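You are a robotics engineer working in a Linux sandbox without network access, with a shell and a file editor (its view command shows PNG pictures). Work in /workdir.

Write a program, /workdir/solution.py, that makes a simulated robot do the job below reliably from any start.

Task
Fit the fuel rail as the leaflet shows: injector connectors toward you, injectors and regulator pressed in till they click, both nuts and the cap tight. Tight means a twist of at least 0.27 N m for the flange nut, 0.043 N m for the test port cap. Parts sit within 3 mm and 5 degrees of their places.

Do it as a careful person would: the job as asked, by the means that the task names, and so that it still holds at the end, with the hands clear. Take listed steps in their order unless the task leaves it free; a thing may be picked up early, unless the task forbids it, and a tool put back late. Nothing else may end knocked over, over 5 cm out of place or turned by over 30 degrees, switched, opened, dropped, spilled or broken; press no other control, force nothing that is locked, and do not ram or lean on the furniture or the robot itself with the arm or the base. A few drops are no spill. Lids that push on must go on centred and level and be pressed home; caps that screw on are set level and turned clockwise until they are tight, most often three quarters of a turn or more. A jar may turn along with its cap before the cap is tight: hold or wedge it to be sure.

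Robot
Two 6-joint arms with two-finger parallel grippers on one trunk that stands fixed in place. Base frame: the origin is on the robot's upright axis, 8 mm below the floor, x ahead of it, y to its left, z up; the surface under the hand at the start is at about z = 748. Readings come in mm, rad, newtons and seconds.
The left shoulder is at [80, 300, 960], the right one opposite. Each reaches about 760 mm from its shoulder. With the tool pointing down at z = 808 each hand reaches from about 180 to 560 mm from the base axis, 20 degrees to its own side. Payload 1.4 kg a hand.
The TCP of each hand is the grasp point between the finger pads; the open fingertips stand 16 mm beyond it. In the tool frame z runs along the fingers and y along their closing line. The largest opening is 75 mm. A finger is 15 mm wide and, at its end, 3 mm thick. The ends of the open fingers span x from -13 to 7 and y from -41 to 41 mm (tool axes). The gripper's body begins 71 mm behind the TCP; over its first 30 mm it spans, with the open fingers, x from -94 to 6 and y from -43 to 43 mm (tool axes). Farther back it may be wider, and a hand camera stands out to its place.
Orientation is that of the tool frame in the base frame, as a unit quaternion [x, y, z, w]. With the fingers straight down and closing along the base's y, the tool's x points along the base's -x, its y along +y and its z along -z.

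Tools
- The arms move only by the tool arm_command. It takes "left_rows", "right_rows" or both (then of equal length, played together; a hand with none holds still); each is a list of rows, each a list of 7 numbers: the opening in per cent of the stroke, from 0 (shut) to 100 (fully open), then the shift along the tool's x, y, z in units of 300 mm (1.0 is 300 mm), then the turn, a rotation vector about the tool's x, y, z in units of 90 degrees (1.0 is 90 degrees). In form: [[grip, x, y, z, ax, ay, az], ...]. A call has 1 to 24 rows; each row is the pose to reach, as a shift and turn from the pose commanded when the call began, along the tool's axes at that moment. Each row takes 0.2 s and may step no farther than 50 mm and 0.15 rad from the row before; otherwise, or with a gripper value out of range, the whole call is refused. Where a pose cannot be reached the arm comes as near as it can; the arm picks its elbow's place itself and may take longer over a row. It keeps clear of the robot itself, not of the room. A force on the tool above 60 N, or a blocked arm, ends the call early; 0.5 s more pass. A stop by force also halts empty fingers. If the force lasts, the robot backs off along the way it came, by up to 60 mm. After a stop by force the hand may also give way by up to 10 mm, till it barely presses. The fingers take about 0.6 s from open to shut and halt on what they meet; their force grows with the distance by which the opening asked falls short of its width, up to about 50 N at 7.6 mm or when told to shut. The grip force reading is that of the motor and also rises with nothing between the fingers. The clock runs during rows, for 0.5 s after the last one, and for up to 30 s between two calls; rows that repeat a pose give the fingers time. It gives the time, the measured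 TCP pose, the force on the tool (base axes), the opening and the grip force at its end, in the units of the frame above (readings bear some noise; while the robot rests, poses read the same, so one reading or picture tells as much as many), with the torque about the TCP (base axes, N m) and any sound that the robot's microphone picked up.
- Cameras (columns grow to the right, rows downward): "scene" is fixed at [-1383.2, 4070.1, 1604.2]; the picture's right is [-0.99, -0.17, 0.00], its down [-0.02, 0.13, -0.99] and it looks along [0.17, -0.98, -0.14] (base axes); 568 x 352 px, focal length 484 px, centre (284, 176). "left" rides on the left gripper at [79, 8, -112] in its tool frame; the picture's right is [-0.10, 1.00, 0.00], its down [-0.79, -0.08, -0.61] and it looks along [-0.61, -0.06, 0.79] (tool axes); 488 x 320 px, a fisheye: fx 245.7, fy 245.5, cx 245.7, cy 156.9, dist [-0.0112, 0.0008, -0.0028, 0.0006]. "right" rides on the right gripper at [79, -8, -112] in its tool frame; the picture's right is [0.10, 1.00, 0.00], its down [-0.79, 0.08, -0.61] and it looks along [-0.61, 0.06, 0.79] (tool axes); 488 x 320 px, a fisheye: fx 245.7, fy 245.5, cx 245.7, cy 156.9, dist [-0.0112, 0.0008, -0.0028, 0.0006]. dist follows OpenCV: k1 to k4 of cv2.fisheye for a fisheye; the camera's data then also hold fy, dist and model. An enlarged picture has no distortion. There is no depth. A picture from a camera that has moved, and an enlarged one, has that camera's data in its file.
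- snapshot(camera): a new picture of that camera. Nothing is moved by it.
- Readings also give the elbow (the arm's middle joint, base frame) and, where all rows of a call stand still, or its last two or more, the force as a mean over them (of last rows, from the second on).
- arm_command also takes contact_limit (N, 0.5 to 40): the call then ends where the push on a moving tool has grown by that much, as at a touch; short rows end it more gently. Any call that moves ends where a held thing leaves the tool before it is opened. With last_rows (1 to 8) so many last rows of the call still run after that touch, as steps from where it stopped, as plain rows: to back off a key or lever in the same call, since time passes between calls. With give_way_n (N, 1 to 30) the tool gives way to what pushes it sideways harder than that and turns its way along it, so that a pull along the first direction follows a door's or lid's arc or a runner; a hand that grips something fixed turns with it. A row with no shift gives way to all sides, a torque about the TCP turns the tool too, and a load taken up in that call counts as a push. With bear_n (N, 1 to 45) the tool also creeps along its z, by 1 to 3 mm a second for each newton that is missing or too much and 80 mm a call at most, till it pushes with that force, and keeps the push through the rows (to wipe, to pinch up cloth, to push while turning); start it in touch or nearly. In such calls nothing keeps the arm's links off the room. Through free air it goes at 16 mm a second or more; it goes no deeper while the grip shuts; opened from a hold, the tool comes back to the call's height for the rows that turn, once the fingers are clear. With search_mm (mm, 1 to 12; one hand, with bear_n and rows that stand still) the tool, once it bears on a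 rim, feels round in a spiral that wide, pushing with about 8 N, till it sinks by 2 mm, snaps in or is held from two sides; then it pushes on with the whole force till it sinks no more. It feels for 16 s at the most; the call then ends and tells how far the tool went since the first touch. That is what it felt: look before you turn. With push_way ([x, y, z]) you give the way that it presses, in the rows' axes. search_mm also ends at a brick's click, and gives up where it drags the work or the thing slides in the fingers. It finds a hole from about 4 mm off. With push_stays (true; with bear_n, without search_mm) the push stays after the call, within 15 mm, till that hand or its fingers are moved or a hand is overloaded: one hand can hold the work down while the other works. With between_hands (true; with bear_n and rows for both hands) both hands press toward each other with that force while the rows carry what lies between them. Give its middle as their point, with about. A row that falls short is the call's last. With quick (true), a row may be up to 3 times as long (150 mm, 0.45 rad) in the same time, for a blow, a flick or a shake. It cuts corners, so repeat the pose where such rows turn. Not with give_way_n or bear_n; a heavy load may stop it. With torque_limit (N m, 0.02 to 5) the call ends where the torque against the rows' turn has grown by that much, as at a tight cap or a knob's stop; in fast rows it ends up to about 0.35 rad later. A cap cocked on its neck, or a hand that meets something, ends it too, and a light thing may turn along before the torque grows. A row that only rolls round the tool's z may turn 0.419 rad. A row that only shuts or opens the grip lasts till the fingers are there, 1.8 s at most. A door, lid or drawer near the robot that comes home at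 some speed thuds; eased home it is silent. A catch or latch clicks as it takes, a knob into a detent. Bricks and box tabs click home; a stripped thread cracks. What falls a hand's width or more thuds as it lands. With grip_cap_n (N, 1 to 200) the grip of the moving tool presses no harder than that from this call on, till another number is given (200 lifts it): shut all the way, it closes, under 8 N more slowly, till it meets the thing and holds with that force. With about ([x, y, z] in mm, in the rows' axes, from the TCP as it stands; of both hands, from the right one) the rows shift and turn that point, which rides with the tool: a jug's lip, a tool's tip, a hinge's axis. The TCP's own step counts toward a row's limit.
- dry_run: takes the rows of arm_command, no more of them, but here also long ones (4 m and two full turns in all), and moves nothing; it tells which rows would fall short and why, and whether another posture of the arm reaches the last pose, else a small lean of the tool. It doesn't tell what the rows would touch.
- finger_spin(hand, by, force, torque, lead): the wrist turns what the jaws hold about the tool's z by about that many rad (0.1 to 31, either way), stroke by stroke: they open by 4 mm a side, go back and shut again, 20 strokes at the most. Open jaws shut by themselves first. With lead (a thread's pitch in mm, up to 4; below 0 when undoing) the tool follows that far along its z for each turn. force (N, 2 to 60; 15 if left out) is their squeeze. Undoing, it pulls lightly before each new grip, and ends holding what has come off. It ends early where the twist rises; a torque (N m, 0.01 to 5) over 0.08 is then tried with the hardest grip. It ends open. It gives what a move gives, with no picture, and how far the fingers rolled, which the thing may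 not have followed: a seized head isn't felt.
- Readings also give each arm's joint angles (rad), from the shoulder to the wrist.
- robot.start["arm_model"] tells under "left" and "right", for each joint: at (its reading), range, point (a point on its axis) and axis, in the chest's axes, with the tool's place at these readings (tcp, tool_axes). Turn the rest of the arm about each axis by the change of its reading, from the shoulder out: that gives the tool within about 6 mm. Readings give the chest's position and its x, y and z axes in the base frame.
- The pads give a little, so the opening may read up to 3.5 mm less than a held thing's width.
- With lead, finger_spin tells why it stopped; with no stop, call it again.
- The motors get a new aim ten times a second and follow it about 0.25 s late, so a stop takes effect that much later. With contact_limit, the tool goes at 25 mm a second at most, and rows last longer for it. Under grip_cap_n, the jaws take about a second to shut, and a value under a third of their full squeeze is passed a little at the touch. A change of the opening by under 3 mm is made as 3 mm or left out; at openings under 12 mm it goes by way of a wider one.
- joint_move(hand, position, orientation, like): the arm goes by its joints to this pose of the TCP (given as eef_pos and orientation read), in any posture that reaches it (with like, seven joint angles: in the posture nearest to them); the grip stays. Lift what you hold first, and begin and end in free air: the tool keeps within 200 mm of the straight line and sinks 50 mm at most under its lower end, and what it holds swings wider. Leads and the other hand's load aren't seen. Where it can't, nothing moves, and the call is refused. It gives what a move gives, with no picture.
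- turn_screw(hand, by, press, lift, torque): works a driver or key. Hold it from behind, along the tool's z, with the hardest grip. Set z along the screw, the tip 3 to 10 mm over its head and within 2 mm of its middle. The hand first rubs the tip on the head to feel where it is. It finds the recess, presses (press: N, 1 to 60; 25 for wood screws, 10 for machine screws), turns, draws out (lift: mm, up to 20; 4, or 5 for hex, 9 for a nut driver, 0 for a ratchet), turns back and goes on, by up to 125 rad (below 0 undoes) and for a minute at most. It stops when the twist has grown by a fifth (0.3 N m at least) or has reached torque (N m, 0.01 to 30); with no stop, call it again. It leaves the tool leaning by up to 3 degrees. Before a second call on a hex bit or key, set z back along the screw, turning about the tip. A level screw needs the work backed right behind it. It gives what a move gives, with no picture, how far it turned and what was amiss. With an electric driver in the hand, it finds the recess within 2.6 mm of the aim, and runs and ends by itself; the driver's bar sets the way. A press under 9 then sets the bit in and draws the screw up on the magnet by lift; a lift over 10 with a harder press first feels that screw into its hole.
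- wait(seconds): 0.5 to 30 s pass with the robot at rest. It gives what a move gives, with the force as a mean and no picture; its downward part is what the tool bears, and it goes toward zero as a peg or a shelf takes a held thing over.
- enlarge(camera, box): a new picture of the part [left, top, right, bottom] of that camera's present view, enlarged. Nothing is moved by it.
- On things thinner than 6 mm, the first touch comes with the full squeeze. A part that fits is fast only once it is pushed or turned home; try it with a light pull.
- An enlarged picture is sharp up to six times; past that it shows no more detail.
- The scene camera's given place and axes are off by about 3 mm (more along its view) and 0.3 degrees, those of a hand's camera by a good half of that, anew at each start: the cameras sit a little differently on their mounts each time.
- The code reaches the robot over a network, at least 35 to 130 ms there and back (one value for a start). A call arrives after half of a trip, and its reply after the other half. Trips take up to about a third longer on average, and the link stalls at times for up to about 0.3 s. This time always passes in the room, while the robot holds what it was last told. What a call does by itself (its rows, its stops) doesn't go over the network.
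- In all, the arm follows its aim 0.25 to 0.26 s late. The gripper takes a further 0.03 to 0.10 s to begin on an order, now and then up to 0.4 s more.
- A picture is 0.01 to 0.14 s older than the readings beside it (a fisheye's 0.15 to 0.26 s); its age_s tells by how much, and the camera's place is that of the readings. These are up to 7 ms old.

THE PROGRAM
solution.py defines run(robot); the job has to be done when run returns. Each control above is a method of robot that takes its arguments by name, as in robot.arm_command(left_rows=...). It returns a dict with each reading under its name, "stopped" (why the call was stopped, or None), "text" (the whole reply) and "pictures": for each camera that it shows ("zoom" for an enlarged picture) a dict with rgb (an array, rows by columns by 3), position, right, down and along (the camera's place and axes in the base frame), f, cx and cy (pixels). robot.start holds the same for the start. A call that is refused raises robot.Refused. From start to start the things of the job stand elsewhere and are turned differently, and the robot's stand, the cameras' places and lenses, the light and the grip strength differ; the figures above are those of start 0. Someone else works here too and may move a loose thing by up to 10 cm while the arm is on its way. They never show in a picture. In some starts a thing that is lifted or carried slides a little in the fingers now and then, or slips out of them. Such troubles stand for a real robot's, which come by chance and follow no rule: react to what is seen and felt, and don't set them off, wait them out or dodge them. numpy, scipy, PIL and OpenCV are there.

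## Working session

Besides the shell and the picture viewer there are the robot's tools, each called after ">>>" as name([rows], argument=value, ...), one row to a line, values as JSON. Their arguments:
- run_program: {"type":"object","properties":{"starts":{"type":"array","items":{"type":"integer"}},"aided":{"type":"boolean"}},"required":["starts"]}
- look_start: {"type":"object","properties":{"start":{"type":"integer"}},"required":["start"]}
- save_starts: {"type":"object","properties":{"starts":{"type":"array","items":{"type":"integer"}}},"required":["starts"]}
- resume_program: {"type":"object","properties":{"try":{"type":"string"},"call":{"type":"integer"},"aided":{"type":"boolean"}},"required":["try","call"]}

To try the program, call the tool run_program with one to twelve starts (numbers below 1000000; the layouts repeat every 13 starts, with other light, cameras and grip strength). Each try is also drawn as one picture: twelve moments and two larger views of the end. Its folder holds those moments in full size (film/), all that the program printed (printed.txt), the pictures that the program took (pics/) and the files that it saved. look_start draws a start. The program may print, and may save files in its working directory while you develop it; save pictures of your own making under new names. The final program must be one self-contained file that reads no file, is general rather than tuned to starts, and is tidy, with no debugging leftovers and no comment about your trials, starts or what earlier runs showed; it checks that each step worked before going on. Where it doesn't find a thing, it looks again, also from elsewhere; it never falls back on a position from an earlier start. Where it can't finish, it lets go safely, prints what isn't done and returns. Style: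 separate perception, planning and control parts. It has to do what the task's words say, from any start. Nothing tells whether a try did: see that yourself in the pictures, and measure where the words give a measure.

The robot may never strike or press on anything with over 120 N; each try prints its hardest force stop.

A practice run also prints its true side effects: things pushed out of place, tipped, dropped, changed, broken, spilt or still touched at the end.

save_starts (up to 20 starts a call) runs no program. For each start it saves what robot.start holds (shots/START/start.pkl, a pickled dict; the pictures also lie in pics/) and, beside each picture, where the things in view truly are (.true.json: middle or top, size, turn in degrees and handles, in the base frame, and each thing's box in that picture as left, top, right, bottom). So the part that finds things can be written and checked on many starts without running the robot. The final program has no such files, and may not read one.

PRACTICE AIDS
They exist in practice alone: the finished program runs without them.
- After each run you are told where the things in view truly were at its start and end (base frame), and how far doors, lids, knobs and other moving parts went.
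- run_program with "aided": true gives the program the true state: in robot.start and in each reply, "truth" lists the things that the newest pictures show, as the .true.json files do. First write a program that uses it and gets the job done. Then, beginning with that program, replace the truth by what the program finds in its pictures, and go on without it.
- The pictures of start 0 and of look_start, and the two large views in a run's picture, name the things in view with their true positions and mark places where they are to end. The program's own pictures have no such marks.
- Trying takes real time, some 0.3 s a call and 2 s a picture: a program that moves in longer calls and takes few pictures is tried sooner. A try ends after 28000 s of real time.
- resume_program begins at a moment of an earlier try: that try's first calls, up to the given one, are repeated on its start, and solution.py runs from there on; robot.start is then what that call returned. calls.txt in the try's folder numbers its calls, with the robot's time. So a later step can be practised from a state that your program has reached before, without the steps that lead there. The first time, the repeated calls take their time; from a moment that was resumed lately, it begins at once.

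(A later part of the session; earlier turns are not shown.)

```bash
cd /workdir; cat src/h_grasping.py
```

```text
# Points of the pad, in the tool frame, that may be laid on a part's axis.
FRONT_CORNER, PAD_TIP, BACK_CORNER = (3.3, 0, 12.5), (1, 0, 12.5), (-2.8, 0, 12.3)
PAD_MIDDLE, PAD_DEEP = (0, 0, 10), (-2, 0, 5)
BACK_OFF, HOVER = 40.0, 14.0
STICK_TILT = 25 * DEG    # of the hand to the driver, for reaching over the manifold
SIDE_GAPS = (9.0, 6.0, 3.5)
ROUND = ('seal', 'spacer', 'nut', 'cap', 'regulator')
THREADED, LONG = ('nut', 'cap'), ('rail', 'driver')


def pinches(kind):
    """Rows of place, axes (y along the closing line), width, pad points, greatest tilt and cost."""
    level, edge = np.eye(3), (FRONT_CORNER, PAD_TIP, BACK_CORNER)
    return {
        'seal': [(9.0 * Z, level, 23.8, None, 50, 0)],
        'nut': [(7.8 * Z, level, 14.0, None, 50, 0)],
        'cap': [(12 * Z, level, 14.4, None, 90, 0)],
        'spacer': [(18 * Z, level, 19.0, None, 90, 0)],
        'regulator': [(35.8 * Z, level, 34.2, None, 100, 0), (27.5 * Z, level, 39.6, (PAD_MIDDLE, PAD_DEEP), 150, 0.3),
                      (5.5 * Z, level, 12.8, edge, 180, 0.8)],
        'injector': [(z * Z, level, 22.4, (FRONT_CORNER, PAD_MIDDLE, BACK_CORNER), 165, cost)
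                     for z, cost in ((25, 0.15), (31, 0.05), (40, 0), (51, 0.1))]
        + [((-8.65, 0, 47.8), rot(2, np.pi / 2), 39.7, (PAD_MIDDLE, PAD_DEEP), 100, 0.1),
           (72 * Z, level, 15.6, (PAD_TIP,), 90, 2.5), (11 * Z, level, 12.8, edge, 180, 0.6),
           ((-21, 0, 47.8), rot(0, np.pi / 2), 13.8, edge, 180, 0.5), ((-21, 0, 47.8), level, 17.0, edge, 180, 0.3)],
        'rail': [((0, y, 24.5), rot(2, np.pi / 2), 21.5, (PAD_MIDDLE if 30 < abs(y) < 60 else PAD_DEEP,), 70, abs(y) / 70)
                 for y in (-62, -45, -28, -15, 0, 15, 28, 45, 62)]
        + [((0, y, 24.5), rot(1, lean * DEG) @ rot(2, np.pi / 2), 24.3, (PAD_MIDDLE,), 70, 0.95)
           for y in (-20, 0, 20) for lean in (-45, 45)],
        'driver': [(115 * Z, rot(2, flat * np.pi / 3), 26.8, (PAD_MIDDLE,), 50, 0) for flat in range(3)],
    }[kind]


def tilted_grip(place, axes, pad, tilt, turns):
    """Tool poses that lay a pad point on a place, tilted about the closing line and turned about z."""
    pad = (1 + 3.3 * np.clip(np.sin(tilt), -1, 0.7), 0, 12.5) if pad is None else pad
    return pose(place, axes @ rot(2, turns) @ rot(1, np.pi - tilt)) @ pose(-np.array(pad))


class Grips:
    """The ways to hold a part: poses of the tool in its frame, [way, turn about a round part's axis]."""

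    TURNS = np.arange(0, 360, 15) * DEG

    def __init__(self, tools, widths, costs):
        self.tools, self.widths, self.costs = np.array(tools), np.array(widths), np.array(costs)

    @staticmethod
    @lru_cache(maxsize=None)
    def of(kind, scale):
        part, rows = make(kind, np.eye(4), scale), []
        for place, axes, width, pads, most, cost in pinches(kind):
            turns = Grips.TURNS if length(place[:2]) == 0 and kind not in LONG else np.array([0, np.pi])
            fingers = hand_balls(width * scale + np.array([3, 12, 21])).reshape(-1, 4)
            for tilt in np.arange(-most, most + 1, 15 if most > 100 else 10 if most > 50 else 5) * DEG:
                for pad in pads or [None]:
                    tools = tilted_grip(scale * np.array(place), axes, pad, tilt, turns)
                    balls = placed(tools, fingers)
                    gaps = (part.distance(balls[..., :3].reshape(-1, 3)).reshape(len(tools), -1) - fingers[:, 3]).min(axis=1)
                    fault = cost + 0.15 * (pad in (FRONT_CORNER, BACK_CORNER)) + (kind == 'driver') * abs(tilt - STICK_TILT)
                    ways = [tools][:int(gaps.min() > 1.3)] if kind in ROUND else tools[gaps > 1.3, None]
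                    rows += [(way, width * scale, fault) for way in ways]
        return Grips(*zip(*rows))

    def with_held(self, tool, width, firm):
        """These ways and, as the last one, that in which the part is being held."""
        way = pose(axes=rot(2, Grips.TURNS[:self.tools.shape[1]])) @ tool
        return Grips([*self.tools, way], [*self.widths, width], [*self.costs, 0 if firm else 1])


def padded_hand(opening):
    """The bulk of the hand, with more to spare the farther from the fingertips."""
    balls = hand_balls(opening)
    balls[..., 3] += 0.045 * (16 - balls[..., 2])
    return balls


def reach_cost(margin):
    return np.where(margin < JOINT_MARGIN, np.inf, 4 * np.maximum(0.2 - margin, 0))


def opened(tools, gap):
    """The poses for fingers that stand off by gap: drawn back so that the lower one keeps its height."""
    back = gap * np.minimum(np.abs(tools[..., 2, 1]) / np.maximum(-tools[..., 2, 2], 0.1), 1.2)
    return tools @ pose(-np.multiply.outer(back, Z))


def rate_stances(world, model, tools, widths, things, lift):
    """The cost of each tool pose, with its way in along the fingers and its way up, and its best opening."""
    def room_at(stops, rows, opening):
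        room = np.full(len(rows), 6.0)
        for stop in stops:
            free = room > 0
            balls = arm_balls(model, model.solve(stop[rows[free]])[0], padded_hand(opening[free]))
            room[free] = np.minimum(room[free], world.clearance(balls, things, 6))
        return room

    backed, lifted = tools @ pose(-BACK_OFF * Z), shifted(tools, lift * Z)
    base = reach_cost(model.solve(np.stack([tools, backed, lifted]))[1].min(axis=0))
    rows = np.flatnonzero(np.isfinite(base) & (place_of(backed)[:, 0] > 200))
    shut = room_at([tools, shifted(tools, lift / 2 * Z), lifted], rows, widths[rows])
    rows, shut = rows[shut > 0.3], shut[shut > 0.3]
    costs, openings = np.full(len(tools), np.inf), np.zeros(len(tools))
    for gap, squeeze in zip(SIDE_GAPS, (0, 0.15, 0.5)):
        stops = [opened(tools, gap), tools @ pose(-BACK_OFF / 2 * Z), backed]
        room = np.minimum(shut, room_at(stops, rows, widths[rows] + 2 * gap))
        cost = base[rows] + squeeze + np.where(room > 0.3, 0.3 * np.maximum(3 - room, 0), np.inf)
        better = cost < costs[rows]
        costs[rows[better]], openings[rows[better]] = cost[better], widths[rows[better]] + 2 * gap
        again = room < np.minimum(shut, 3)
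        rows, shut = rows[again], shut[again]
    return costs, openings


def evolve(merit, low, high, rounds=6):
    """The best row of parameters between the bounds that a random search finds, with its merit."""
    random, span = np.random.default_rng(0), np.subtract(high, low)
    rows = random.uniform(low, high, (12000, len(span)))
    for size in 0.06 * 0.7 ** np.arange(rounds):
        best = rows[np.argsort(-merit(rows))[:20]]
        rows = np.clip(np.vstack([best, random.normal(np.repeat(best, 25, axis=0), size * span)]), low, high)
    merits = merit(rows)
    return rows[merits.argmax()], merits.max()


class Snatch:
    """The best use of one pinch on a part in a narrow place; the fingers may come in askew and turn the part."""

    def __init__(self, world, model, part, pinch):
        self.world, self.model, self.part = world, model, part
        self.place, self.axes, width, _, most, self.cost = pinch
        self.width = width * part.scale
        row, self.merit = evolve(self._merits, (-3, -np.pi, -most * DEG, -2.8, 10, -0.6, 3),
                                 (3, np.pi, most * DEG, 3.3, 15, 0.6, 12))
        (self.take_grip,), (self.held_grip,) = self._grips(row[None])
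        self.opening = self.width + 2 * row[-1]

    def _grips(self, rows):
        along, turn, tilt, pad_x, pad_z, skew, _ = rows.T
        turn = turn if length(self.place[:2]) == 0 else np.pi * (turn > 0)
        frames = pose(self.part.scale * (self.place + np.outer(along, Z)), self.axes @ rot(2, turn))
        hands = pose(axes=rot(1, np.pi - tilt)) @ pose(-np.outer(pad_x, X) - np.outer(pad_z, Z))
        return frames @ pose(axes=rot(0, skew)) @ hands, frames @ hands

    def _own_gap(self, tools, openings):
        balls = placed(tools, hand_balls(openings)[..., :-len(BODY_BALLS), :])
        return (self.part.distance(balls[..., :3].reshape(-1, 3), 20).reshape(balls.shape[:2]) - balls[..., 3]).min(axis=1)

    def _merits(self, rows):
        takes, holds = (self.part.frame @ grips for grips in self._grips(rows))
        stops = np.stack([opened(takes, rows[:, -1]), takes @ pose(-BACK_OFF / 2 * Z), takes, shifted(takes, 24 * Z),
                          takes @ pose(-BACK_OFF * Z)])
        q, margins = self.model.solve(stops)
        merits = margins.min(axis=0) - 1000
        fair = np.flatnonzero((margins.min(axis=0) > 0.8 * JOINT_MARGIN) & (axis_of(takes)[:, 2] < 0))[:900]
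        if len(fair):
            *_, pad_z, skew, gap = rows[fair].T
            openings = self.width + 2 * np.outer((1, 1, 0, 0), gap)
            balls = arm_balls(self.model, q[:4, fair], padded_hand(openings))
            room = self.world.clearance(balls, self.world.without(self.part), 3).min(axis=0)
            astride = self._own_gap(stops[0, fair], openings[0])
            lack = np.minimum([room, astride - 2, self._own_gap(holds[fair], self.width + 3) - 1], 0).sum(axis=0)
            merits[fair] = (0.6 * room + 0.3 * np.minimum(astride, 4) - 4 * skew ** 2 - 0.2 * np.maximum(pad_z - 12.5, 0)
                            - self.cost + 8 * lack)
        return merits


def press_stance(world, model, start, spot, opening, things):
    """The cost, the tool pose and the point of the tool for pressing down on a spot with the fingertips."""
    tilts = np.arange(-30, 61, 10) * DEG
    tips = np.repeat([(1 + 5 * np.sign(tilt), 0, 16) for tilt in tilts], 24, axis=0)
    tools = np.concatenate([tilted_grip(spot, np.eye(3), tip, tilt, np.arange(24) * np.pi / 12)
                            for tilt, tip in zip(tilts, tips[::24])])
    q, margins = model.solve(np.stack([tools, shifted(tools, 10 * Z), tools @ pose(-BACK_OFF * Z)]))
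    room = world.clearance(arm_balls(model, q, padded_hand(opening)), things, 8).min(axis=0)
    costs = (reach_cost(margins.min(axis=0)) + np.where(room > 1, 0.1 * (8 - room), np.inf)
             + 0.5 * model.kinematics.sag(q[0]) + travel_length(start, q[0]) / 2000)
    return costs.min(), tools[costs.argmin()], tips[costs.argmin()]


class Crank:
    """A hand's swing about an upright thread: the tool's first pose from the part's foot, and the clockwise span."""

    ANGLES = np.arange(48) * 7.5 * DEG

    def __init__(self, world, model, part, seat, held=None):
        """Begins with the held grip, if one is given; else with the grip that allows the widest swing."""
        self.opening = pinches(part.kind)[0][2] * part.scale + 13
        grips = Grips.of(part.kind, round(part.scale, 3)).tools[:, :1] if held is None else held[None, None]
        tools = pose(axes=rot(2, -self.ANGLES)) @ grips
        stops = [shifted(tools, place_of(seat.frame)), shifted(tools, part.place),
                 shifted(tools, part.place) @ pose(-BACK_OFF / 2 * Z)]
        q, margins = model.solve(np.stack(stops))
        room = world.clearance(arm_balls(model, q, padded_hand(self.opening)), world.without(part), 4).min(axis=0)
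        ease = np.minimum((margins.min(axis=0) - JOINT_MARGIN) / 0.15, room / 4)
        ease = np.minimum.accumulate([np.roll(ease, -steps, axis=1) for steps in range(17)], axis=0)
        spans = self.ANGLES[(ease[1:] > 0).sum(axis=0)]
        merits = spans + 0.3 * np.clip(ease[[0, 8]], 0, 1).mean(axis=0) - 0.5 * axis_of(tools)[..., 2]
        best = np.unravel_index(merits.argmax() if held is None else 0, merits.shape)
        self.grip, self.span, self.merit = tools[best], spans[best], merits[best]

    def tools(self, foot, angles=0.0, lead=0.0):
        """The tool's poses at these angles, going down by lead for each turn."""
        return pose(foot - np.multiply.outer(angles * lead / (2 * np.pi), Z), rot(2, -angles)) @ self.grip


def lying_injector(side):
    """The pose of an injector that lies on one side with its middle over the origin."""
    return pose((-40, 0, 11.2), rot(1, np.pi / 2) @ rot(2, side * 95.5 * DEG))


def flat_spots(world, part, radius):
    """Free, level places between and on the things."""
    others, spots = world.without(part), level_grid((260, -600), (620, 600), 12, 0)
    spots = world.ground(spots[world.over_table(spots)])
    rims = world.ground((spots[:, None] + ring_points(radius, [0], 8)).reshape(-1, 3)).reshape(len(spots), 8, 3)
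    spots = spots[(np.abs(rims[..., 2] - spots[:, 2:]).max(axis=1) < 1.5) & (world.manifold.distance(spots) > 3)]
    room = np.min([thing.distance(spots + 30 * Z, 100) for thing in others if 'block' not in thing.kind], axis=0)
    for block in world.of_kind('seal block', 'parts block'):
        bumps = [thing.place for thing in load_of(block)]
        holes = block.point(INJECTOR_HOLES if block.kind == 'seal block' else [REGULATOR_HOLE])
        room = np.minimum(room, length(spots[:, None] - np.vstack([bumps, holes] if radius < 30 else bumps)).min(axis=1) + 8)
    spots, room = spots[room > radius + 18], room[room > radius + 18]
    return spots[summits(spots, np.minimum(room, radius + 50) / 150 + 3 - length(spots[:, :2] - (360, 0)) / 300, 85, 12)]


class Berth:
    """A pose at which a part may be set down, at a fee; it goes by depth into or onto its host."""

    def __init__(self, frame, fee=0.0, host=None, depth=0.0):
        self.frame, self.fee, self.host, self.depth = frame, fee, host, depth

    @property
    def mouth(self):
        return place_of(self.frame) + self.depth * Z

    def holds(self, part):
        """Whether the part is in this berth, however far it is turned or pushed home."""
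        offset = part.place - place_of(self.frame)
        return self.depth > 0 and length(offset[:2]) < 5 and -5 < offset[2] < self.depth and axis_of(part.frame)[2] > 0.94


def stations(world, part, seat):
    """Berths at which a part may be put down to be taken up anew."""
    scale, yaws = world.scale, pose(axes=rot(2, np.arange(12) * np.pi / 6))

    def lying(rests, fee):
        return [Berth(pose(spot) @ yaw @ pose(scale * place_of(rest), axes_of(rest)), fee)
                for spot in flat_spots(world, part, 34) for rest in rests for yaw in yaws]

    def empty(place):
        return all(length((thing.place - place)[:2]) > 25 for thing in world.of_kind(part.kind) if thing is not part)

    if part.kind == 'injector':
        holes = [(block, block.point(hole - NOZZLE * Z), 0.9) for block in world.of_kind('seal block')
                 for hole in INJECTOR_HOLES]
        holes += [(world.manifold, place, 0.4 if length(place - place_of(seat.frame)) > 5 else -0.4)
                  for place in world.manifold.point(SEATS['injector'])]
        return lying([lying_injector(side) for side in (-1, 1)], 0.1) + [
            Berth(pose(place) @ yaw, fee, host, seat.depth) for host, place, fee in holes if empty(place) for yaw in yaws]
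    if part.kind == 'regulator':
        return lying([pose((-27.5, 0, 19.8), rot(1, np.pi / 2))], 1.0) + [
            Berth(pose(block.point(REGULATOR_HOLE - SPIGOT * Z)), 0.3, block, seat.depth)
            for block in world.of_kind('parts block')]
    if part.kind == 'rail':
        turns = pose(axes=rot(2, np.array([0, 160, 170, 180, 190, 200]) * DEG))
        frames = (shifted(part.frame, level_grid((-105, -60), (75, 60), 15, 0))[:, None] @ turns).reshape(-1, 4, 4)
        cups, bulk = (placed(frames, scale * points) for points in (np.outer(BOSS_Y, Y), part.shape.balls[:, :3]))
        room = np.min([thing.distance(bulk.reshape(-1, 3)) for thing in world.without(part)], axis=0).reshape(len(frames), -1)
        merits = (np.minimum(room.min(axis=1), 45) - 17) * world.over_table(cups).all(axis=1)
        return [Berth(frame, 0.5) for frame in frames[summits(cups.reshape(len(frames), -1), merits, 70, 30)]]
    return [Berth(pose(spot) @ yaw, 0.1) for spot in flat_spots(world, part, 15) for yaw in yaws[:1 + (part.kind == 'nut')]]


class Hop:
    """One arm takes a part up in one grip and sets it down at a berth."""

    def __init__(self, side, width, firm, take, put, berth, held_grip=None):
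        self.side, self.width, self.firm, self.berth = side, width, firm, berth
        (self.take_grip, self.take_opening), (self.put_grip, self.put_opening) = take, put
        self.held_grip = self.take_grip if held_grip is None else held_grip


class Relay:
    """Finds the cheapest chain of hops that brings a part to one of some berths, the goals.

    Costs are first guessed from reach alone, and worked out only for the places of the best chain.
    """

    def __init__(self, world, models, part, goals, held=None):
        """held: the side, the tool's pose in the part's frame, the width and firmness, if the part is in a hand."""
        self.world, self.models, self.part, self.goals = world, models, part, goals
        self.grips = Grips.of(part.kind, round(part.scale, 3))
        if held:
            self.grips = self.grips.with_held(*held[1:])
        self.berths, self.rated = [], {}
        self.costs = {side: np.zeros((0, len(self.grips.costs))) for side in models}
        self._add([Berth(part.frame, depth=10), *goals])
        for side in models if held else ():
            self.costs[side][0], self.rated[side, 0] = np.inf, np.zeros((2, len(self.grips.costs)), int)
            self.costs[side][0, -1] = 0 if side == held[0] else np.inf

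    def _guess(self, side, frame):
        tools = frame @ self.grips.tools
        costs = np.full(tools.shape[:2], np.inf)
        fair = (axis_of(tools)[..., 2] < 0.1) & (length(place_of(tools) - self.models[side].kinematics.base) < 790)
        fair[fair] = (placed(tools[fair], BODY_BALLS) @ [0, 0, 1, -1]).min(axis=-1) > self.world.table + 5
        tilt = angle_between(axis_of(tools[fair]), -Z)
        costs[fair] = (reach_cost(self.models[side].solve(tools[fair])[1]) + 0.3 * tilt ** 2
                       + 0.6 * np.abs(axis_of(tools[fair], 1)[:, 2]))
        return costs

    def _add(self, berths):
        self.berths += berths
        for side, costs in self.costs.items():
            self.costs[side] = np.vstack([costs] + [self._guess(side, berth.frame).min(axis=1) for berth in berths])

    def _rate(self, side, place):
        frame, model = self.berths[place].frame, self.models[side]
        costs = self._guess(side, frame)
        openings = np.zeros(costs.shape)
        ways, turns = np.nonzero(np.isfinite(costs))
        tools = frame @ self.grips.tools[ways, turns]
        exact, openings[ways, turns] = rate_stances(self.world, model, tools, self.grips.widths[ways],
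                                                    self.world.without(self.part), self.berths[place].depth + HOVER)
        q, margins = model.solve(tools)
        pressed = place == 1 and self.part.kind in ('injector', 'regulator')
        costs[ways, turns] += exact - reach_cost(margins) + 0.2 * pressed * model.kinematics.sag(q)
        if self.part.kind == 'nut' and place == 0:
            costs[:, np.arange(len(Grips.TURNS)) % 4 > 0] = np.inf
        if self.part.kind in THREADED and place == 1:
            stroke = np.cumprod([np.roll(costs, turns, axis=1) < 1.5 for turns in range(1, 9)], axis=0)
            costs += np.tensordot([0.6, 0.4, 0.3, 0.2, 0.05, 0.05, 0.05, 0.05], 1 - stroke, 1)
        best = costs.argmin(axis=1)
        self.costs[side][place] = costs.min(axis=1)
        self.rated[side, place] = best, openings[np.arange(len(best)), best]

    def _chain(self):
        """The cheapest chain by the present costs, as rows of side, way, place and next place."""
        fees = np.array([berth.fee for berth in self.berths])
        to_go = np.full(len(fees), np.inf)
        to_go[1:1 + len(self.goals)] = 0
        steps = {}
        for _ in range(5):
            for side, costs in self.costs.items():
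                onward = costs + (to_go + fees)[:, None]
                onward[0] = np.inf
                goals = onward.argmin(axis=0)
                total = 1 + costs + onward.min(axis=0) + self.grips.costs
                ways, least = total.argmin(axis=1), total.min(axis=1)
                for place in np.flatnonzero(least < to_go):
                    to_go[place], steps[place] = least[place], (side, ways[place], place, goals[ways[place]])
        chain = [steps[0]] if 0 in steps else []
        while chain and chain[-1][3] in steps:
            chain.append(steps[chain[-1][3]])
        return to_go[0], chain

    def _search(self):
        while True:
            cost, chain = self._chain()
            unrated = [(side, place) for side, _, *places in chain for place in places if (side, place) not in self.rated]
            if not unrated:
                return cost, chain
            self._rate(*min(unrated, key=lambda pair: pair[1]))

    def _stance(self, side, way, place):
        turns, openings = self.rated[side, place]
        return self.grips.tools[way, turns[way]], openings[way]

    def taking_cost(self):
        for side in self.models:
            self._rate(side, 0)
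        return min((costs[0] + self.grips.costs).min() for costs in self.costs.values())

    def plan(self, good_enough=2.2):
        """The cost and the hops; none if there is no chain."""
        cost, chain = self._search()
        if cost > good_enough and len(self.goals) == 1 and self.part.kind != 'driver':
            self._add(stations(self.world, self.part, self.berths[1]))
            cost, chain = self._search()
        return cost, [Hop(side, self.grips.widths[way], self.grips.costs[way] < 1, self._stance(side, way, place),
                          self._stance(side, way, goal), self.berths[goal])
                      for side, way, place, goal in chain]


def plan_hops(world, models, part, goals, held=None):
    """The cost and the hops of the best chain.

    Where no common grip will do, it begins with a snatch, or is only a snatch that has no grip for setting down.
    """
    cost, hops = Relay(world, models, part, goals, held).plan()
    if held or part.kind in LONG or hops and hops[0].firm:
        return cost, hops
    snatches = [(side, Snatch(world, model, part, pinch)) for side, model in models.items() for pinch in pinches(part.kind)
                if length(part.middle - model.kinematics.base) < 800]
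    least = 0 if hops else -2.5
    for side, snatch in sorted(snatches, key=lambda option: -option[1].merit)[:4]:
        dbg('  snatch', side, '%.1f w%.0f' % (snatch.merit, snatch.width / part.scale), length(difference(snatch.take_grip, snatch.held_grip)[3:]) // DEG)  #dev
        if snatch.merit > least:
            take, firm = (snatch.take_grip, snatch.opening), snatch.cost < 1
            onward_cost, onward = Relay(world, models, part, goals, (side, snatch.held_grip, snatch.width, firm)).plan()
            if onward:
                onward[0].take_grip, onward[0].take_opening = take
                return onward_cost, onward
            hops = hops or [Hop(side, snatch.width, firm, take, (None, None), Berth(part.frame), snatch.held_grip)]
    return cost, hops


def pointing(azimuth, tilt, roll):
    """The axes of a tool that is tilted from straight down toward an azimuth."""
    return rot(2, azimuth) @ rot(1, np.pi - tilt) @ rot(2, roll)


def unloading_stance(world, model, part, frame, opening):
    """A tool pose that has a part, held at that frame, as low as can be over a free spot; None if there is none."""
    spots, held = flat_spots(world, part, 34), part.at(frame)
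    balls = np.vstack([padded_hand(opening), held.balls()])

    def stances(rows):
        tools = pose(axes=pointing(*rows.T[1:])) @ pose(-held.middle)
        heights = 2 - (placed(tools, balls) @ [0, 0, 1, -1]).min(axis=-1)
        return shifted(tools, spots[rows[:, 0].astype(int)] + np.outer(heights, Z)), heights

    def merits(rows):
        tools, heights = stances(rows)
        q, margins = model.solve(np.stack([tools, shifted(tools, HOVER * Z), tools @ pose(-BACK_OFF * Z)]))
        fair = margins.min(axis=0) > JOINT_MARGIN
        fair[fair] = world.clearance(arm_balls(model, q[:, fair], balls), world.without(part), 3).min(axis=0) > 1
        return 1000 * fair - heights

    row, merit = evolve(merits, (0, -2, 0, -2), (len(spots) - 0.01, 2, 1.4, 2)) if len(spots) else (None, 0)
    return stances(row[None])[0][0] if merit > 0 else None


def ways_out(world, models, part, drift):
    """Straight shifts, with their merits, after which a hand can take a part, however it has turned on the way.

    The part isn't one of the world's things; drift is the way that it has come, and shouldn't go back.
    """
    def ease(shift):
        turns = pose(part.middle + shift, rot(2, np.arange(4) * np.pi / 2 - heading(axis_of(part.frame))))
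        return np.mean([Relay(world, models, part.at(frame), []).taking_cost() < 2
                        for frame in turns @ shifted(part.frame, -part.middle)])

    middle, shifts = world.ground(part.middle[None])[0] + 3 * Z, np.arange(0, 401, 10)[:, None, None] * ring_points(1, [0], 72)
    gaps = np.min([thing.distance(middle + shifts.reshape(-1, 3)) for thing in world.solids()], axis=0).reshape(-1, 72)
    free = (np.minimum.accumulate(gaps) > np.clip(gaps[0] - 3, 1, 16)) & (gaps > 26)
    shifts = shifts[free & ((middle + shifts)[..., 0] > 300) & (length(shifts) > 15)]
    shifts = shifts[summits(shifts, 500 - length(shifts), 24, 90)]
    eases = np.array([ease(shift) for shift in shifts])
    merits = (eases > 0) * (10 + 6 * eases - length(shifts) / 80 - 4 * (shifts @ drift < 0))
    return [(shifts[index], merits[index]) for index in summits(shifts, merits, 70, 5)]


class Shove:
    """The best straight push by the nose of the held driver that takes a part some way along a shift."""

    def __init__(self, world, model, frame, part, shift):
        """frame is the driver's pose in the tool frame; the world holds neither the driver nor the part."""
        self.world, self.model, self.part, self.shift = world, model, part, shift
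        centre = np.average(part.balls()[:, :3], axis=0, weights=part.balls()[:, 3] ** 3)
        self.floor, self.travel = world.ground(centre[None])[0], np.clip(length(shift) + 12, 30, 65)
        heights = np.arange(DRIVER_NOSE / 2, 110, 8)
        radii = np.interp(heights, (12, 24, 52, 60), (DRIVER_NOSE, 12, 11, 21))
        self.stick = placed(frame, world.scale * (np.outer(heights, [0, 0, 1, 0]) + np.outer(radii, [0, 0, 0, 1])))
        row, self.merit = evolve(self._merits, (-1.7, 0, -2.1, -0.7, -12, 20, 3.5), (1.7, 1.4, 2.1, 0.7, 12, 65, 11), 9)
        self.stops = self._tools(row[None])[:, 0] @ frame
        self.outcome = self.travel * unit(place_of(self.stops[3] - self.stops[1]))

    def _tools(self, rows):
        """Tool poses above the start, at the start, halfway, at the end and above it."""
        swerve, aside, back, height = rows.T[3:, :, None]
        way = rot(2, swerve[:, 0]) @ unit(self.shift)
        start = self.floor + aside * np.cross(Z, way) - back * way + (height + self.stick[0, 3]) * Z
        run = (self.travel + 7) * way
        noses = np.stack([start + 36 * Z, start, start + run / 2, start + run, start + run - 8 * way + 36 * Z])
        return shifted(pose(axes=pointing(*rows.T[:3])) @ pose(-self.stick[0, :3]), noses)

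    def _merits(self, rows):
        tools = self._tools(rows)
        q, margins = self.model.solve(tools)
        merits = margins.min(axis=0) - 1000
        fair = np.flatnonzero(margins.min(axis=0) > JOINT_MARGIN)[:900]
        if len(fair):
            swerve, aside, back, height = rows[fair].T[3:]
            balls = arm_balls(self.model, q[:, fair], np.vstack([padded_hand(27) + [0, 0, 0, 4], self.stick]))
            room = self.world.clearance(balls, self.world.without(), 4).min(axis=0)
            gap = self.world.clearance(placed(tools[:2, fair], self.stick) + [0, 0, 9, 0], [
                self.part.at(shifted(self.part.frame, 9 * Z))], 7).min(axis=0)
            merits[fair] = (room + 0.5 * gap + 8 * np.minimum([room - 1, gap - 3], 0).sum(axis=0) - 3 * swerve ** 2
                            - 0.2 * np.abs(aside) - 0.04 * back - 0.25 * height - reach_cost(margins[:, fair].min(axis=0)))
        return merits


def plan_shove(world, models, side, driver, frame, part, drift):
    """The first push of the best way out that the driver, held at that frame, can follow to its end; or None."""
    world, options = copy(world), []
    world.things = world.without(part, driver)[1:]
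    for shift, merit in ways_out(world, models, part, drift):
        rest = min(length(shift), 35) * unit(shift)
        first, last = (Shove(world, models[side], frame, part.at(shifted(part.frame, shift - way)), way) for way in (shift, rest))
        dbg('  way', shift, '%.1f %.1f %.1f' % (merit, first.merit, last.merit))  #dev
        if first.merit > -3:
            options.append((merit + min(first.merit - 3, 0) + np.clip(last.merit - 4.5, -8, 0), first))
        if first.merit > 2 and last.merit > 4:
            break
    return max(options, key=lambda option: option[0])[1] if options else None
```

```bash
cd /workdir; cat src/j_survey.py; cat dev/x6.py
```

```text
# =============================================================================
# The job
# =============================================================================

LANDMARKS = np.array([(0, y, BOSS_TOP + 1) for y in BOSS_Y] + [(STUD_X, y, STUD_TOP + 1) for y in STUD_Y]
                     + [(x, y, 58.5) for x in (-32, 100) for y in (-170, 0, 170)]
                     + [(-64, y, 7) for y in (-200, 0, 200)])
STOCK = {'seal block': 1, 'parts block': 1, 'stand': 1, 'leaflet': 1, 'rail': 1, 'injector': 4, 'regulator': 1}
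# The colour and the radius with which a part shows from afar, and the height of its middle.
BLOBS = {'seal': ('dark', 11.9, 5), 'spacer': ('dark', 11.5, 12), 'nut': ('brass', 9.7, 4), 'cap': ('dark', 7.8, 8),
         'regulator': ('brass', 19.8, 18), 'driver': ('orange', 14.5, 14)}


class Station:
    """The two arms and what they know of the table: moves them about and makes them look."""

    def __init__(self, robot):
        self.arms = {side: Arm(robot, side) for side in ('left', 'right')}
        self.world = World()
        self.calibration = Calibration({side: arm.model for side, arm in self.arms.items()})
        self.album = []

    @staticmethod
    def parking(arm):
        return np.array([0.45 * arm.kinematics.sign, 0.0, 0.0, 1.35, 0, 0])

    def other(self, arm):
        return next(other for other in self.arms.values() if other is not arm)

    def holder(self):
        return next((arm for arm in self.arms.values() if arm.load), None)

    def bystanders(self, arm, *left_out):
        """All but the left out things and the arm's own load; also the other arm, if it is at work."""
        other = self.other(arm)
        things = self.world.without(*left_out, *(each.load.part for each in (arm, other) if each.load))
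        if other.load:
            things += [other.hand, arm_as_thing(other.model, other.q, BODY_BALLS, 25)]
            things += [other.held] * all(other.load.part is not thing for thing in left_out)
        return things

    def router(self, arm, opening=FULL_OPENING):
        balls = hand_balls(opening)
        if arm.load:
            balls = np.vstack([hand_balls(arm.width), arm.load.part.at(arm.load.frame).balls()])
        return Router(self.world, arm.model, self.bystanders(arm), balls)

    def move(self, arm, q, opening=FULL_OPENING):
        route = self.router(arm, arm.asked).route(arm.intended, q, self.router(arm, opening))
        if route is None:
            note('noway', router=self.router(arm, arm.asked), start=arm.intended, goal=q, arriving=self.router(arm, opening))  #dev
            raise Setback(f'the {arm.side} arm finds no way')
        arm.travel(route, None if arm.load else opening)
        arm.model.local = ORIGIN

    def park(self, arm):
        if travel_length(arm.q, self.parking(arm)) > 20:
            self.move(arm, self.parking(arm))

    def go(self, arm, q, opening=FULL_OPENING):
        """Takes an arm through free air, and an empty hand to the opening; an idle arm first makes way."""
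        if not self.other(arm).load:
            self.park(self.other(arm))
        self.move(arm, q, opening)

    def gauge_camera(self, arm):
        views = []
        for opening in (14, 40, FULL_OPENING):
            arm.grip(opening)
            tips = carry(arm.tool, [(x, y * (opening / 2 + 14), z) for x, z in ((6, -35), (-25, 0), (6, 16))
                                    for y in (-1, 1)])
            views.append((arm.look(tips), arm.width))
        match = fit_mount(arm.model, arm.q, views)
        note('mount', views=views, match=match, mount=arm.model.mount, side=arm.side, q=arm.q)  #dev
        return match

    def sight_manifold(self, arm):
        """Takes and returns a wide picture; if the manifold is in it, that goes into the arms' calibration."""
        pictures, known = [arm.look()], self.calibration.count(arm.side)
        self.album.append((arm, arm.q, pictures[0]))
        if known:
            marks = self.world.manifold.point(LANDMARKS)
            if np.mean(pictures[0].sees(marks) & (length(marks - pictures[0].eye) < 600)) < 0.3:
                return pictures[0]
            pictures.append(arm.look(marks, 15))
        self.calibration.sight(arm.side, arm.q, pictures)
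        found = self.calibration.count(arm.side) > known  #dev
        self.world.manifold = self.calibration.manifold
        dbg('sight', arm.side, found, arm.model.errors[:6] / DEG, arm.model.errors[6:12])  #dev
        note('sight', side=arm.side, q=arm.q, pictures=pictures, found=found, sighting=self.calibration.sightings[-1:])  #dev
        return pictures[0]

    def calibrate(self, arm):
        sign = arm.kinematics.sign
        for q in ([-0.6, 0.35, -0.37, 1.4, 0, -0.3], [-0.8, 0.45, -0.5, 1.4, 0, -0.35], [-0.3, 0.25, -0.2, 1.35, 0, -0.2]):
            arm.travel([np.array(q) * [sign, 1, 1, 1, sign, sign]])
            if self.gauge_camera(arm):
                self.sight_manifold(arm)
            if self.calibration.count(arm.side):
                break
        else:
            raise Setback('the manifold is not to be seen')
        self.world.things = [make('unknown', self.world.manifold.frame, 1.0)]
        cameras = [arm.model.camera(arm.q)]
        for _ in range(12):
            if self.calibration.count(arm.side) >= 8:
                break
            q, _ = plan_view(self.router(arm), arm.q, self.world.manifold.point(LANDMARKS), (270, 340, 420), cameras)
            self.go(arm, q)
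            cameras.append(arm.model.camera(arm.q))
            self.sight_manifold(arm)
        self.park(arm)

    def pictures(self):
        for arm, q, picture in self.album:
            picture.repose(arm.model.camera(q))
        return [picture for _, _, picture in self.album]

    def view(self, points, distances, earlier=(), steepness=0.0, arms=None):
        """Takes the best placed arm to where its camera sees the points, and returns that arm."""
        options = []
        for arm in arms or self.arms.values():
            found = plan_view(self.router(arm), arm.intended, points, distances, earlier, steepness, bool(arm.load))
            if found:
                options.append((found[1] + 0.4 * (travel_length(arm.q, self.parking(arm)) > 20), arm, found[0]))
        if not options:
            raise Setback('there is no view of that place')
        _, arm, q = max(options, key=lambda option: option[0])
        self.go(arm, q)
        return arm

    def table_points(self, step, centre=ORIGIN, radius=np.inf):
        """A grid on what the arms can reach of the table."""
        points = level_grid((215, -700), (820, 700), step, self.world.table)
        reach = np.min([length(points - arm.kinematics.base) for arm in self.arms.values()], axis=0)
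        near = (reach < 800) & (length((points - centre)[:, :2]) < radius)
        return self.world.ground(points[near & (self.world.manifold.local(points)[:, 0] < 240)])

    def cover(self, points, pictures, times, look=Arm.look):
        """Adds pictures until each point shows in so many of them, as far as that can be done."""
        things = self.world.solids()
        points = points[np.all([thing.distance(points) > 6 for thing in things], axis=0)]

        def shown(picture):
            return picture.sees(points, things) & (length(points - picture.eye) < 470)

        counts = sum(map(shown, pictures), np.zeros(len(points), int))
        while (counts < times).any():
            left = points[counts < times]
            seed = left[np.argmax((length(left[:, None] - left) < 130).sum(axis=1))]
            patch = (length(points - seed) < 130) & (counts < times)
            earlier = [picture.camera for picture in pictures if picture.sees(seed[None], things)[0]]
            try:
                arm = self.view(points[patch][::patch.sum() // 20 + 1], (260, 330, 400), earlier, 0.5)
                pictures.append(look(arm))
                gained = shown(pictures[-1])
            except Setback:
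                gained = np.zeros(len(points), bool)
            dbg('patch', seed, patch.sum(), len(left), gained[patch].sum())  #dev
            counts += gained + times * patch * (gained[patch].sum() < max(4, 0.2 * patch.sum()))

    def inspect(self, kind, spot):
        """Looks closely from several sides; the part of that kind at the spot, or None."""
        world, pictures, merit = self.world, [], 0.0
        size, least = SHAPES[kind].size.max() * world.scale, 0.58 if kind in ('seal', 'spacer', 'cap') else 0.46
        points = spot + ring_points(0.15 * size, (0, 0.1 * size), 6)
        while len(pictures) < 2 or 0.3 < merit < 0.62 and len(pictures) < 4:
            try:
                arm = self.view(points, (220, 280, 340), [picture.camera for picture in pictures], 1.2)
            except Setback:
                break
            pictures.append(arm.look(points, 0.55 * size + 8))
            fit, merit = pose_part(kind, spot, pictures, world.scale, world.solids())
            shown = np.mean([picture.sees(fit.thing.balls()[:, :3], world.solids()) for picture in pictures])
            merit *= min(1, shown / 0.3) * world.has_space_for(fit.thing)
            dbg('inspect', kind, spot, arm.side, 'merit %.2f match %.2f shown %.2f' % (merit, fit.match, shown), fit.count)  #dev
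            note('inspect', kind=kind, spot=spot, pictures=pictures, thing=fit.thing, merit=merit, others=world.solids())  #dev
        return world.rested(fit.thing) if merit > least else None

    def spots(self, kind, pictures, centre, radius):
        """Where a part of that kind may be, the likeliest first."""
        world = self.world
        if kind == 'injector':
            spots = green_spots(pictures, world.table, world.solids(), 4)
            return spots[length((spots - centre)[:, :2]) < radius]
        colour, size = BLOBS[kind][0], np.array(BLOBS[kind][1:]) * world.scale
        places = self.table_points(size[0] / 4.5, centre, radius) + size[1] * Z
        guesses = []
        for spot in round_spots(pictures, places, size[0], colour, world.solids(), 9):
            views = best_views(pictures, spot[None], world.solids(), 4)
            guesses += [pose_round(kind, spot, views, world.scale, world.solids())] if views else []
        order = np.argsort([0.02 * rank - merit for rank, (_, merit) in enumerate(guesses)])
        return [guesses[index][0].thing.middle for index in order[:3]]

    def hunt(self, kind, pictures, tried, centre=ORIGIN, radius=np.inf):
        """One more part of that kind that shows in the pictures, or None."""
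        for spot in self.spots(kind, pictures, centre, radius):
            if all(length(spot - other) > 15 for other in tried):
                tried.append(spot)
                if thing := self.inspect(kind, spot):
                    return thing
        return None

    def seek(self, kind, near=None):
        """Looks for a lost part round about a place, then all over the table; None if it isn't found."""
        world, pictures, tried = self.world, [], []
        areas = [(near, 50, 2), (near, 140, 2), (near, 140, 4), (ORIGIN, np.inf, 2), (ORIGIN, np.inf, 4)]
        for centre, radius, times in areas[3 * (near is None):]:
            self.cover(self.table_points(25, centre, radius) + 16 * Z, pictures, times)
            if kind == 'rail':
                part = find_standing(kind, pictures, world.manifold, world.solids())
            else:
                part = pictures and self.hunt(kind, pictures, tried, centre, radius)
            if part:
                return part
        return None

    def survey(self):
        """Finds all that is on the table, with more pictures for as long as something is missing."""
        self.cover(self.table_points(25) + 16 * Z, self.pictures(), 1, self.sight_manifold)
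        world, pictures = self.world, self.pictures()
        for times in (0, 2, 3, 5):
            self.cover(self.table_points(25) + 16 * Z, pictures, times)
            for kind in ('seal block', 'parts block', 'rail', 'stand', 'leaflet'):
                if not world.of_kind(kind):
                    others = [world.manifold] + world.of_kind('seal block', 'parts block')
                    thing = find_standing(kind, pictures, world.manifold, others)
                    world.things += [thing, *load_of(thing)] if thing else []
            if world.of_kind('stand') and world.of_kind('leaflet'):
                world.of_kind('unknown')[0].frame = world.manifold.frame @ pose((150, 0, -90))
            tried = []
            while len(world.of_kind('injector')) < 4 and (thing := self.hunt('injector', pictures, tried)):
                world.things.append(thing)
            for block in world.of_kind('parts block'):
                upright = make('regulator', pose(block.point(REGULATOR_HOLE - SPIGOT * Z)), world.scale)
                views = best_views(pictures, upright.middle[None], world.solids(), 5)
                if not world.of_kind('regulator') and views and settle([upright], views, world.solids())[1] > 0.4:
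                    world.things += filter(None, [self.inspect('regulator', upright.middle)])
            if not world.of_kind('regulator'):
                world.things += filter(None, [self.hunt('regulator', pictures, [])])
            missing = [kind for kind, count in STOCK.items() if len(world.of_kind(kind)) < count]
            dbg('missing', missing, len(pictures))  #dev
            if not missing:
                break
        self.album = []
        world.things = world.solids()[1:]
        world.stake_out()

def experiment(robot, S):
    def mark(label):
        a = min(S.arms.values(), key=lambda a: bool(a.load)); a.grip(a.asked); checkpoint(S, label)
    if S is None:
        S = Job(robot); S.look_round(); mark('surveyed')
    else: upgrade(S)
    if not S.fitted: S.lay_out(); mark('laid')
    for kind in KINDS:
        if not S.free_seats(kind): continue
        ok = S.fit_all(kind); mark(kind)
        if not ok: break
    S.wind_up(); print('UNDONE', S.undone())
    if S.fitted:
        a = S.view(S.world.manifold.point(LANDMARKS) + 90 * Z, (340, 420)); a.look(S.world.manifold.point(LANDMARKS) + 60 * Z, 30); S.park(a)
KINDS = list(SEATS)
```

```bash
cd /workdir; cat dev/sim.py; sed -n '/^class Kinematics/,$p' src/a_geometry.py
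```

```text
"""planning-level dry run: sim.py N... (worlds) or RUN:CALL ; K=kinds, V=1 verbose"""
exec(open('/workdir/dev/vt.py').read())
exec(open('/workdir/dev/fake.py').read())
import traceback
V=os.environ.get('V'); OUT=[]
def dbg(*a):
    if V: print(*a)
    if a[0] in('SETBACK','  no view') and (t:='!'+' '.join(map(str,a[1:]))) not in OUT: OUT.append(t)
    if a[0]=='FETCH': OUT.append('F:%s%s'%(a[1][:3],a[2].astype(int)))
    if a[0]=='  snatch' and not OUT[-1:]==['sn']: OUT.append('%s/%d'%(a[2],a[3])); OUT.append('sn')
    if a[0]==' shove': OUT.append('sh%s>%s:%s'%(a[1][:2].astype(int),a[2][:2].astype(int),a[3]))
    if a[0]==' crank' and a[2]<100: OUT.append('span%d'%a[2])
    if a[0]==' plan' and 4<float(a[2])<99: OUT.append(a[2]+':'+a[3].split(' ')[0])
def note(*a,**k): pass
def truly(*a): return None
def measure(thing,*a,**k): return Fit(thing,None,1.,100)
_g=Handler.grasp
def grasp(s,part,hop):
    s.arms[hop.side].robot.floor=hop.width-1.5; return _g(s,part,hop)
Handler.grasp=grasp
_r=Fake.reply
def reply(s):
    for k in s.width: s.width[k]=max(s.width[k],s.floor) if s.width[k]<1 else s.width[k]
    return dict(_r(s),text='snap' if any(f.name=='bear_down' for f in traceback.extract_stack()) else '')
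Fake.reply=reply; Fake.floor=0
_rv=Observer.review
def review(s,arm,part,host,doubt):
    _rv(s,arm,part,host,doubt)
    if part.kind in THREADED: part.frame=shifted(part.frame,-Z*min(3,part.place[2]-s.world.manifold.point(SEATS[part.kind])[0,2]))
Observer.review=review
_t=Fastener.tighten
Fastener.tighten=lambda s,a,c,p,i:_t(s,a,c,p,-1)
Station.seek=lambda *a:None
Observer.find_anew=lambda s,p,*a:s.view_part(p)
def likeness(*a): return 1
Station.inspect=lambda s,kind,spot:None
def study(n):
    S=Run(n.split(':')[0]).state(int(n.split(':')[1])) if ':' in n else loads(open(f'/workdir/dev/w{n}.pkl','rb').read())
    S.__class__=Job; S.__dict__.setdefault('fitted',[]); S.clicked=set(); W=S.world; t=time.time()
    for a in S.arms.values():
        a.__dict__.pop('preload',0); a.load=None; a.model.local=ORIGIN; a.reading=a.q=S.parking(a); a.column=None; a._lose_command(); a.PLAY=np.zeros(6); a.width=a.asked=75.
    F=Fake(S.arms)
    if ':' not in n:
        for p in W.of_kind('injector','regulator'): p.frame=W.rested(p).frame
    upgrade(S)
    if 'lay' in os.environ.get('K','lay'): S.lay_out()
    for kind in SEATS:
        if kind in os.environ.get('K',kind): S.fit_all(kind)
        if OUT: print(n,kind,' '.join(OUT)); OUT.clear()
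        for a in S.arms.values():
            if a.load: a.load=None; a.reading=a.q=S.parking(a); a.column=None; a._lose_command(); F.cmd[a.side]=a.command
        seats=S.free_seats(kind); W.things=[p for p in W.things if p.kind!=kind or p in S.fitted]
        for seat in seats: p=make(kind,seat.frame,W.scale); W.things.append(p); S.fitted.append(p)
    print(n,'%.0fs'%(time.time()-t),F.calls,'calls')
for n in sys.argv[1:]:
    if ':' in n or os.path.exists(f'/workdir/dev/w{n}.pkl'): study(n)
class Kinematics:
    """Closed-form kinematics of one arm; both arms use the same signs of the angles."""

    OFFSET, UPPER, WRIST, STRETCH = 20.0, 264.0, 74.0, 512.0
    FORE = np.array([245.0, 0.0, 60.0])
    TOOL = np.array([44.0, 0.0, 166.3])
    TOOL_AXES = np.array([[0, 0, 1.0], [0, 1, 0], [-1, 0, 0]])
    STIFFNESS = np.array([320.0, 320.0, 320.0, 40.0, 12.5, 12.5]) * 1000    # N mm per rad
    LIMITS = np.array([[-2.58, 2.58], [-1.536, 2.059], [-1.536, 1.484],
                       [-1.536, 1.536], [-1.536, 1.536], [-2.059, 2.059]])

    def __init__(self, side):
        self.sign = 1 if side == 'left' else -1
        self.base = np.array([60.0, 300.0 * self.sign, 960.0])

    def chain(self, q):
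        """Tool pose, a point on each joint's axis, and each joint's axis."""
        q = np.asarray(q, float)
        column = rot(2, q[..., 0])
        upper = column @ rot(1, q[..., 1])
        fore = upper @ rot(1, q[..., 2])
        wrist = fore @ rot(1, q[..., 3])
        hand = wrist @ rot(2, q[..., 4])
        tool = hand @ rot(0, q[..., 5]) @ self.TOOL_AXES
        shoulder = self.base + self.OFFSET * column[..., 0]
        elbow = shoulder + self.UPPER * upper[..., 2]
        knuckle = elbow + fore @ self.FORE
        centre = knuckle + self.WRIST * wrist[..., 0]
        points = [np.broadcast_to(self.base, elbow.shape), shoulder, elbow, knuckle, centre, centre]
        axes = [column[..., 2]] + [column[..., 1]] * 3 + [wrist[..., 2], hand[..., 0]]
        return pose(centre + tool @ self.TOOL, tool), np.stack(points, -2), np.stack(axes, -2)

    def forward(self, q):
        return self.chain(q)[0]

    def jacobian(self, q):
        tool, points, axes = self.chain(q)
        linear = np.cross(axes, place_of(tool)[..., None, :] - points)
        return transposed(np.concatenate([linear, axes], axis=-1))

    def sag(self, q):
        """By how many mm the tool gives way to each newton from below."""
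        return self.jacobian(q)[..., 2, :] ** 2 @ (1 / self.STIFFNESS)

    def solve(self, tool):
        """Joint angles for tool poses, and how far they keep from the limits (< 0: no reach)."""
        centre = place_of(tool) - axes_of(tool) @ self.TOOL - self.base
        yaw = heading(centre)
        local = rot(2, -yaw) @ axes_of(tool) @ self.TOOL_AXES.T
        lean = np.arcsin(np.clip(local[..., 1, 0], -1, 1))
        pitch = np.arctan2(-local[..., 2, 0], local[..., 0, 0])
        pitch = np.where(pitch < -1.5, pitch + 2 * np.pi, pitch)
        roll = np.arctan2(-local[..., 1, 2], local[..., 1, 1])
        out = length(centre[..., :2]) - self.OFFSET - self.WRIST * np.cos(pitch)
        up = centre[..., 2] + self.WRIST * np.sin(pitch)
        fore = length(self.FORE)
        cosine = (out ** 2 + up ** 2 - self.UPPER ** 2 - fore ** 2) / (2 * self.UPPER * fore)
        bend = np.arccos(np.clip(cosine, -1, 1))
        shoulder = np.arctan2(out, up) - np.arctan2(fore * np.sin(bend), self.UPPER + fore * np.cos(bend))
        elbow = bend - np.arctan2(self.FORE[0], self.FORE[2])
        q = np.stack([yaw, shoulder, elbow, pitch - shoulder - elbow, lean, roll], axis=-1)
        margin = np.minimum(q - self.LIMITS[:, 0], self.LIMITS[:, 1] - q).min(axis=-1)
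        return q, np.minimum(margin, (self.STRETCH - np.hypot(out, up)) / 100)
```

```bash
cd /workdir; ls runs 2>/dev/null | tail -3; cat dev/d.sh dev/sb.sh; grep -h -i "leant" $(ls -d */056_*)/dbg.txt */05[0-9]_*/dbg.txt 2>/dev/null | cut -c1-260 | sort | uniq -c | sort -rn | head -8
```

```text
056_start84
056_start85
056_start86
# d.sh RUN_START from to : compact log
awk -v a=$2 -v b=$3 '{c=substr($1,2)+0} c>=a&&c<=b' runs/$1/dbg.txt | grep -v "^\[[0-9]*\] TEXT stopped" | sed -E 's/ +/ /g; s/\[ /[/g; s/ \]/]/g; s/m 0\./m ./; s/([0-9]\.[0-9])[0-9]+([] ])/\1\2/g; s/true-believed/tb/' | cut -c1-${W:-150}
# sb.sh RUN : setbacks and checkpoints
for d in runs/$1_*; do echo "== ${d##*start}: $(grep -E "SETBACK|CHECKPOINT|CRASH|Error" $d/dbg.txt | sed -E 's/^\[([0-9]+)\] CHECKPOINT [0-9]+ ([a-z]{3}).*/<\2 \1>/; s/^\[([0-9]+)\] SETBACK (the )?/\1:/; s/ is not / !/; s/there is no way to bring the (.*) to its place/noway \1/; s/in the hand as it was taken/inhand/; s/ arm was stopped: / stop /; s/ the / /g' | cut -c1-42 | tr '\n' ';')"; done
      1 [656] TEXT None ['the right forearm leant on something, up to 11 N']
      1 [654] TEXT None ['the right forearm leant on something, up to 14 N']
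      1 [1506] TEXT None ['the right forearm leant on something, up to 18 N', 'hardest press of base, trunk or arm so far: 70 N']
      1 [1505] TEXT None ['the right forearm leant on something, up to 56 N', 'hardest press of base, trunk or arm so far: 70 N']
      1 [1504] TEXT stopped in row 7 (right hand): the arm was blocked (forearm on something outside); the commanded pose is now the measured one ['the right forearm leant on something, up to 70 N', 'hardest press of base, trunk or arm so far: 70 N', 'stopped in row 7
      1 [1502] TEXT None ['the right forearm leant on something, up to 52 N', 'hardest press of base, trunk or arm so far: 65 N']
      1 [1501] TEXT None ['the right forearm leant on something, up to 45 N', 'hardest press of base, trunk or arm so far: 65 N']
      1 [1500] TEXT None ['the right forearm leant on something, up to 39 N', 'hardest press of base, trunk or arm so far: 65 N']
```

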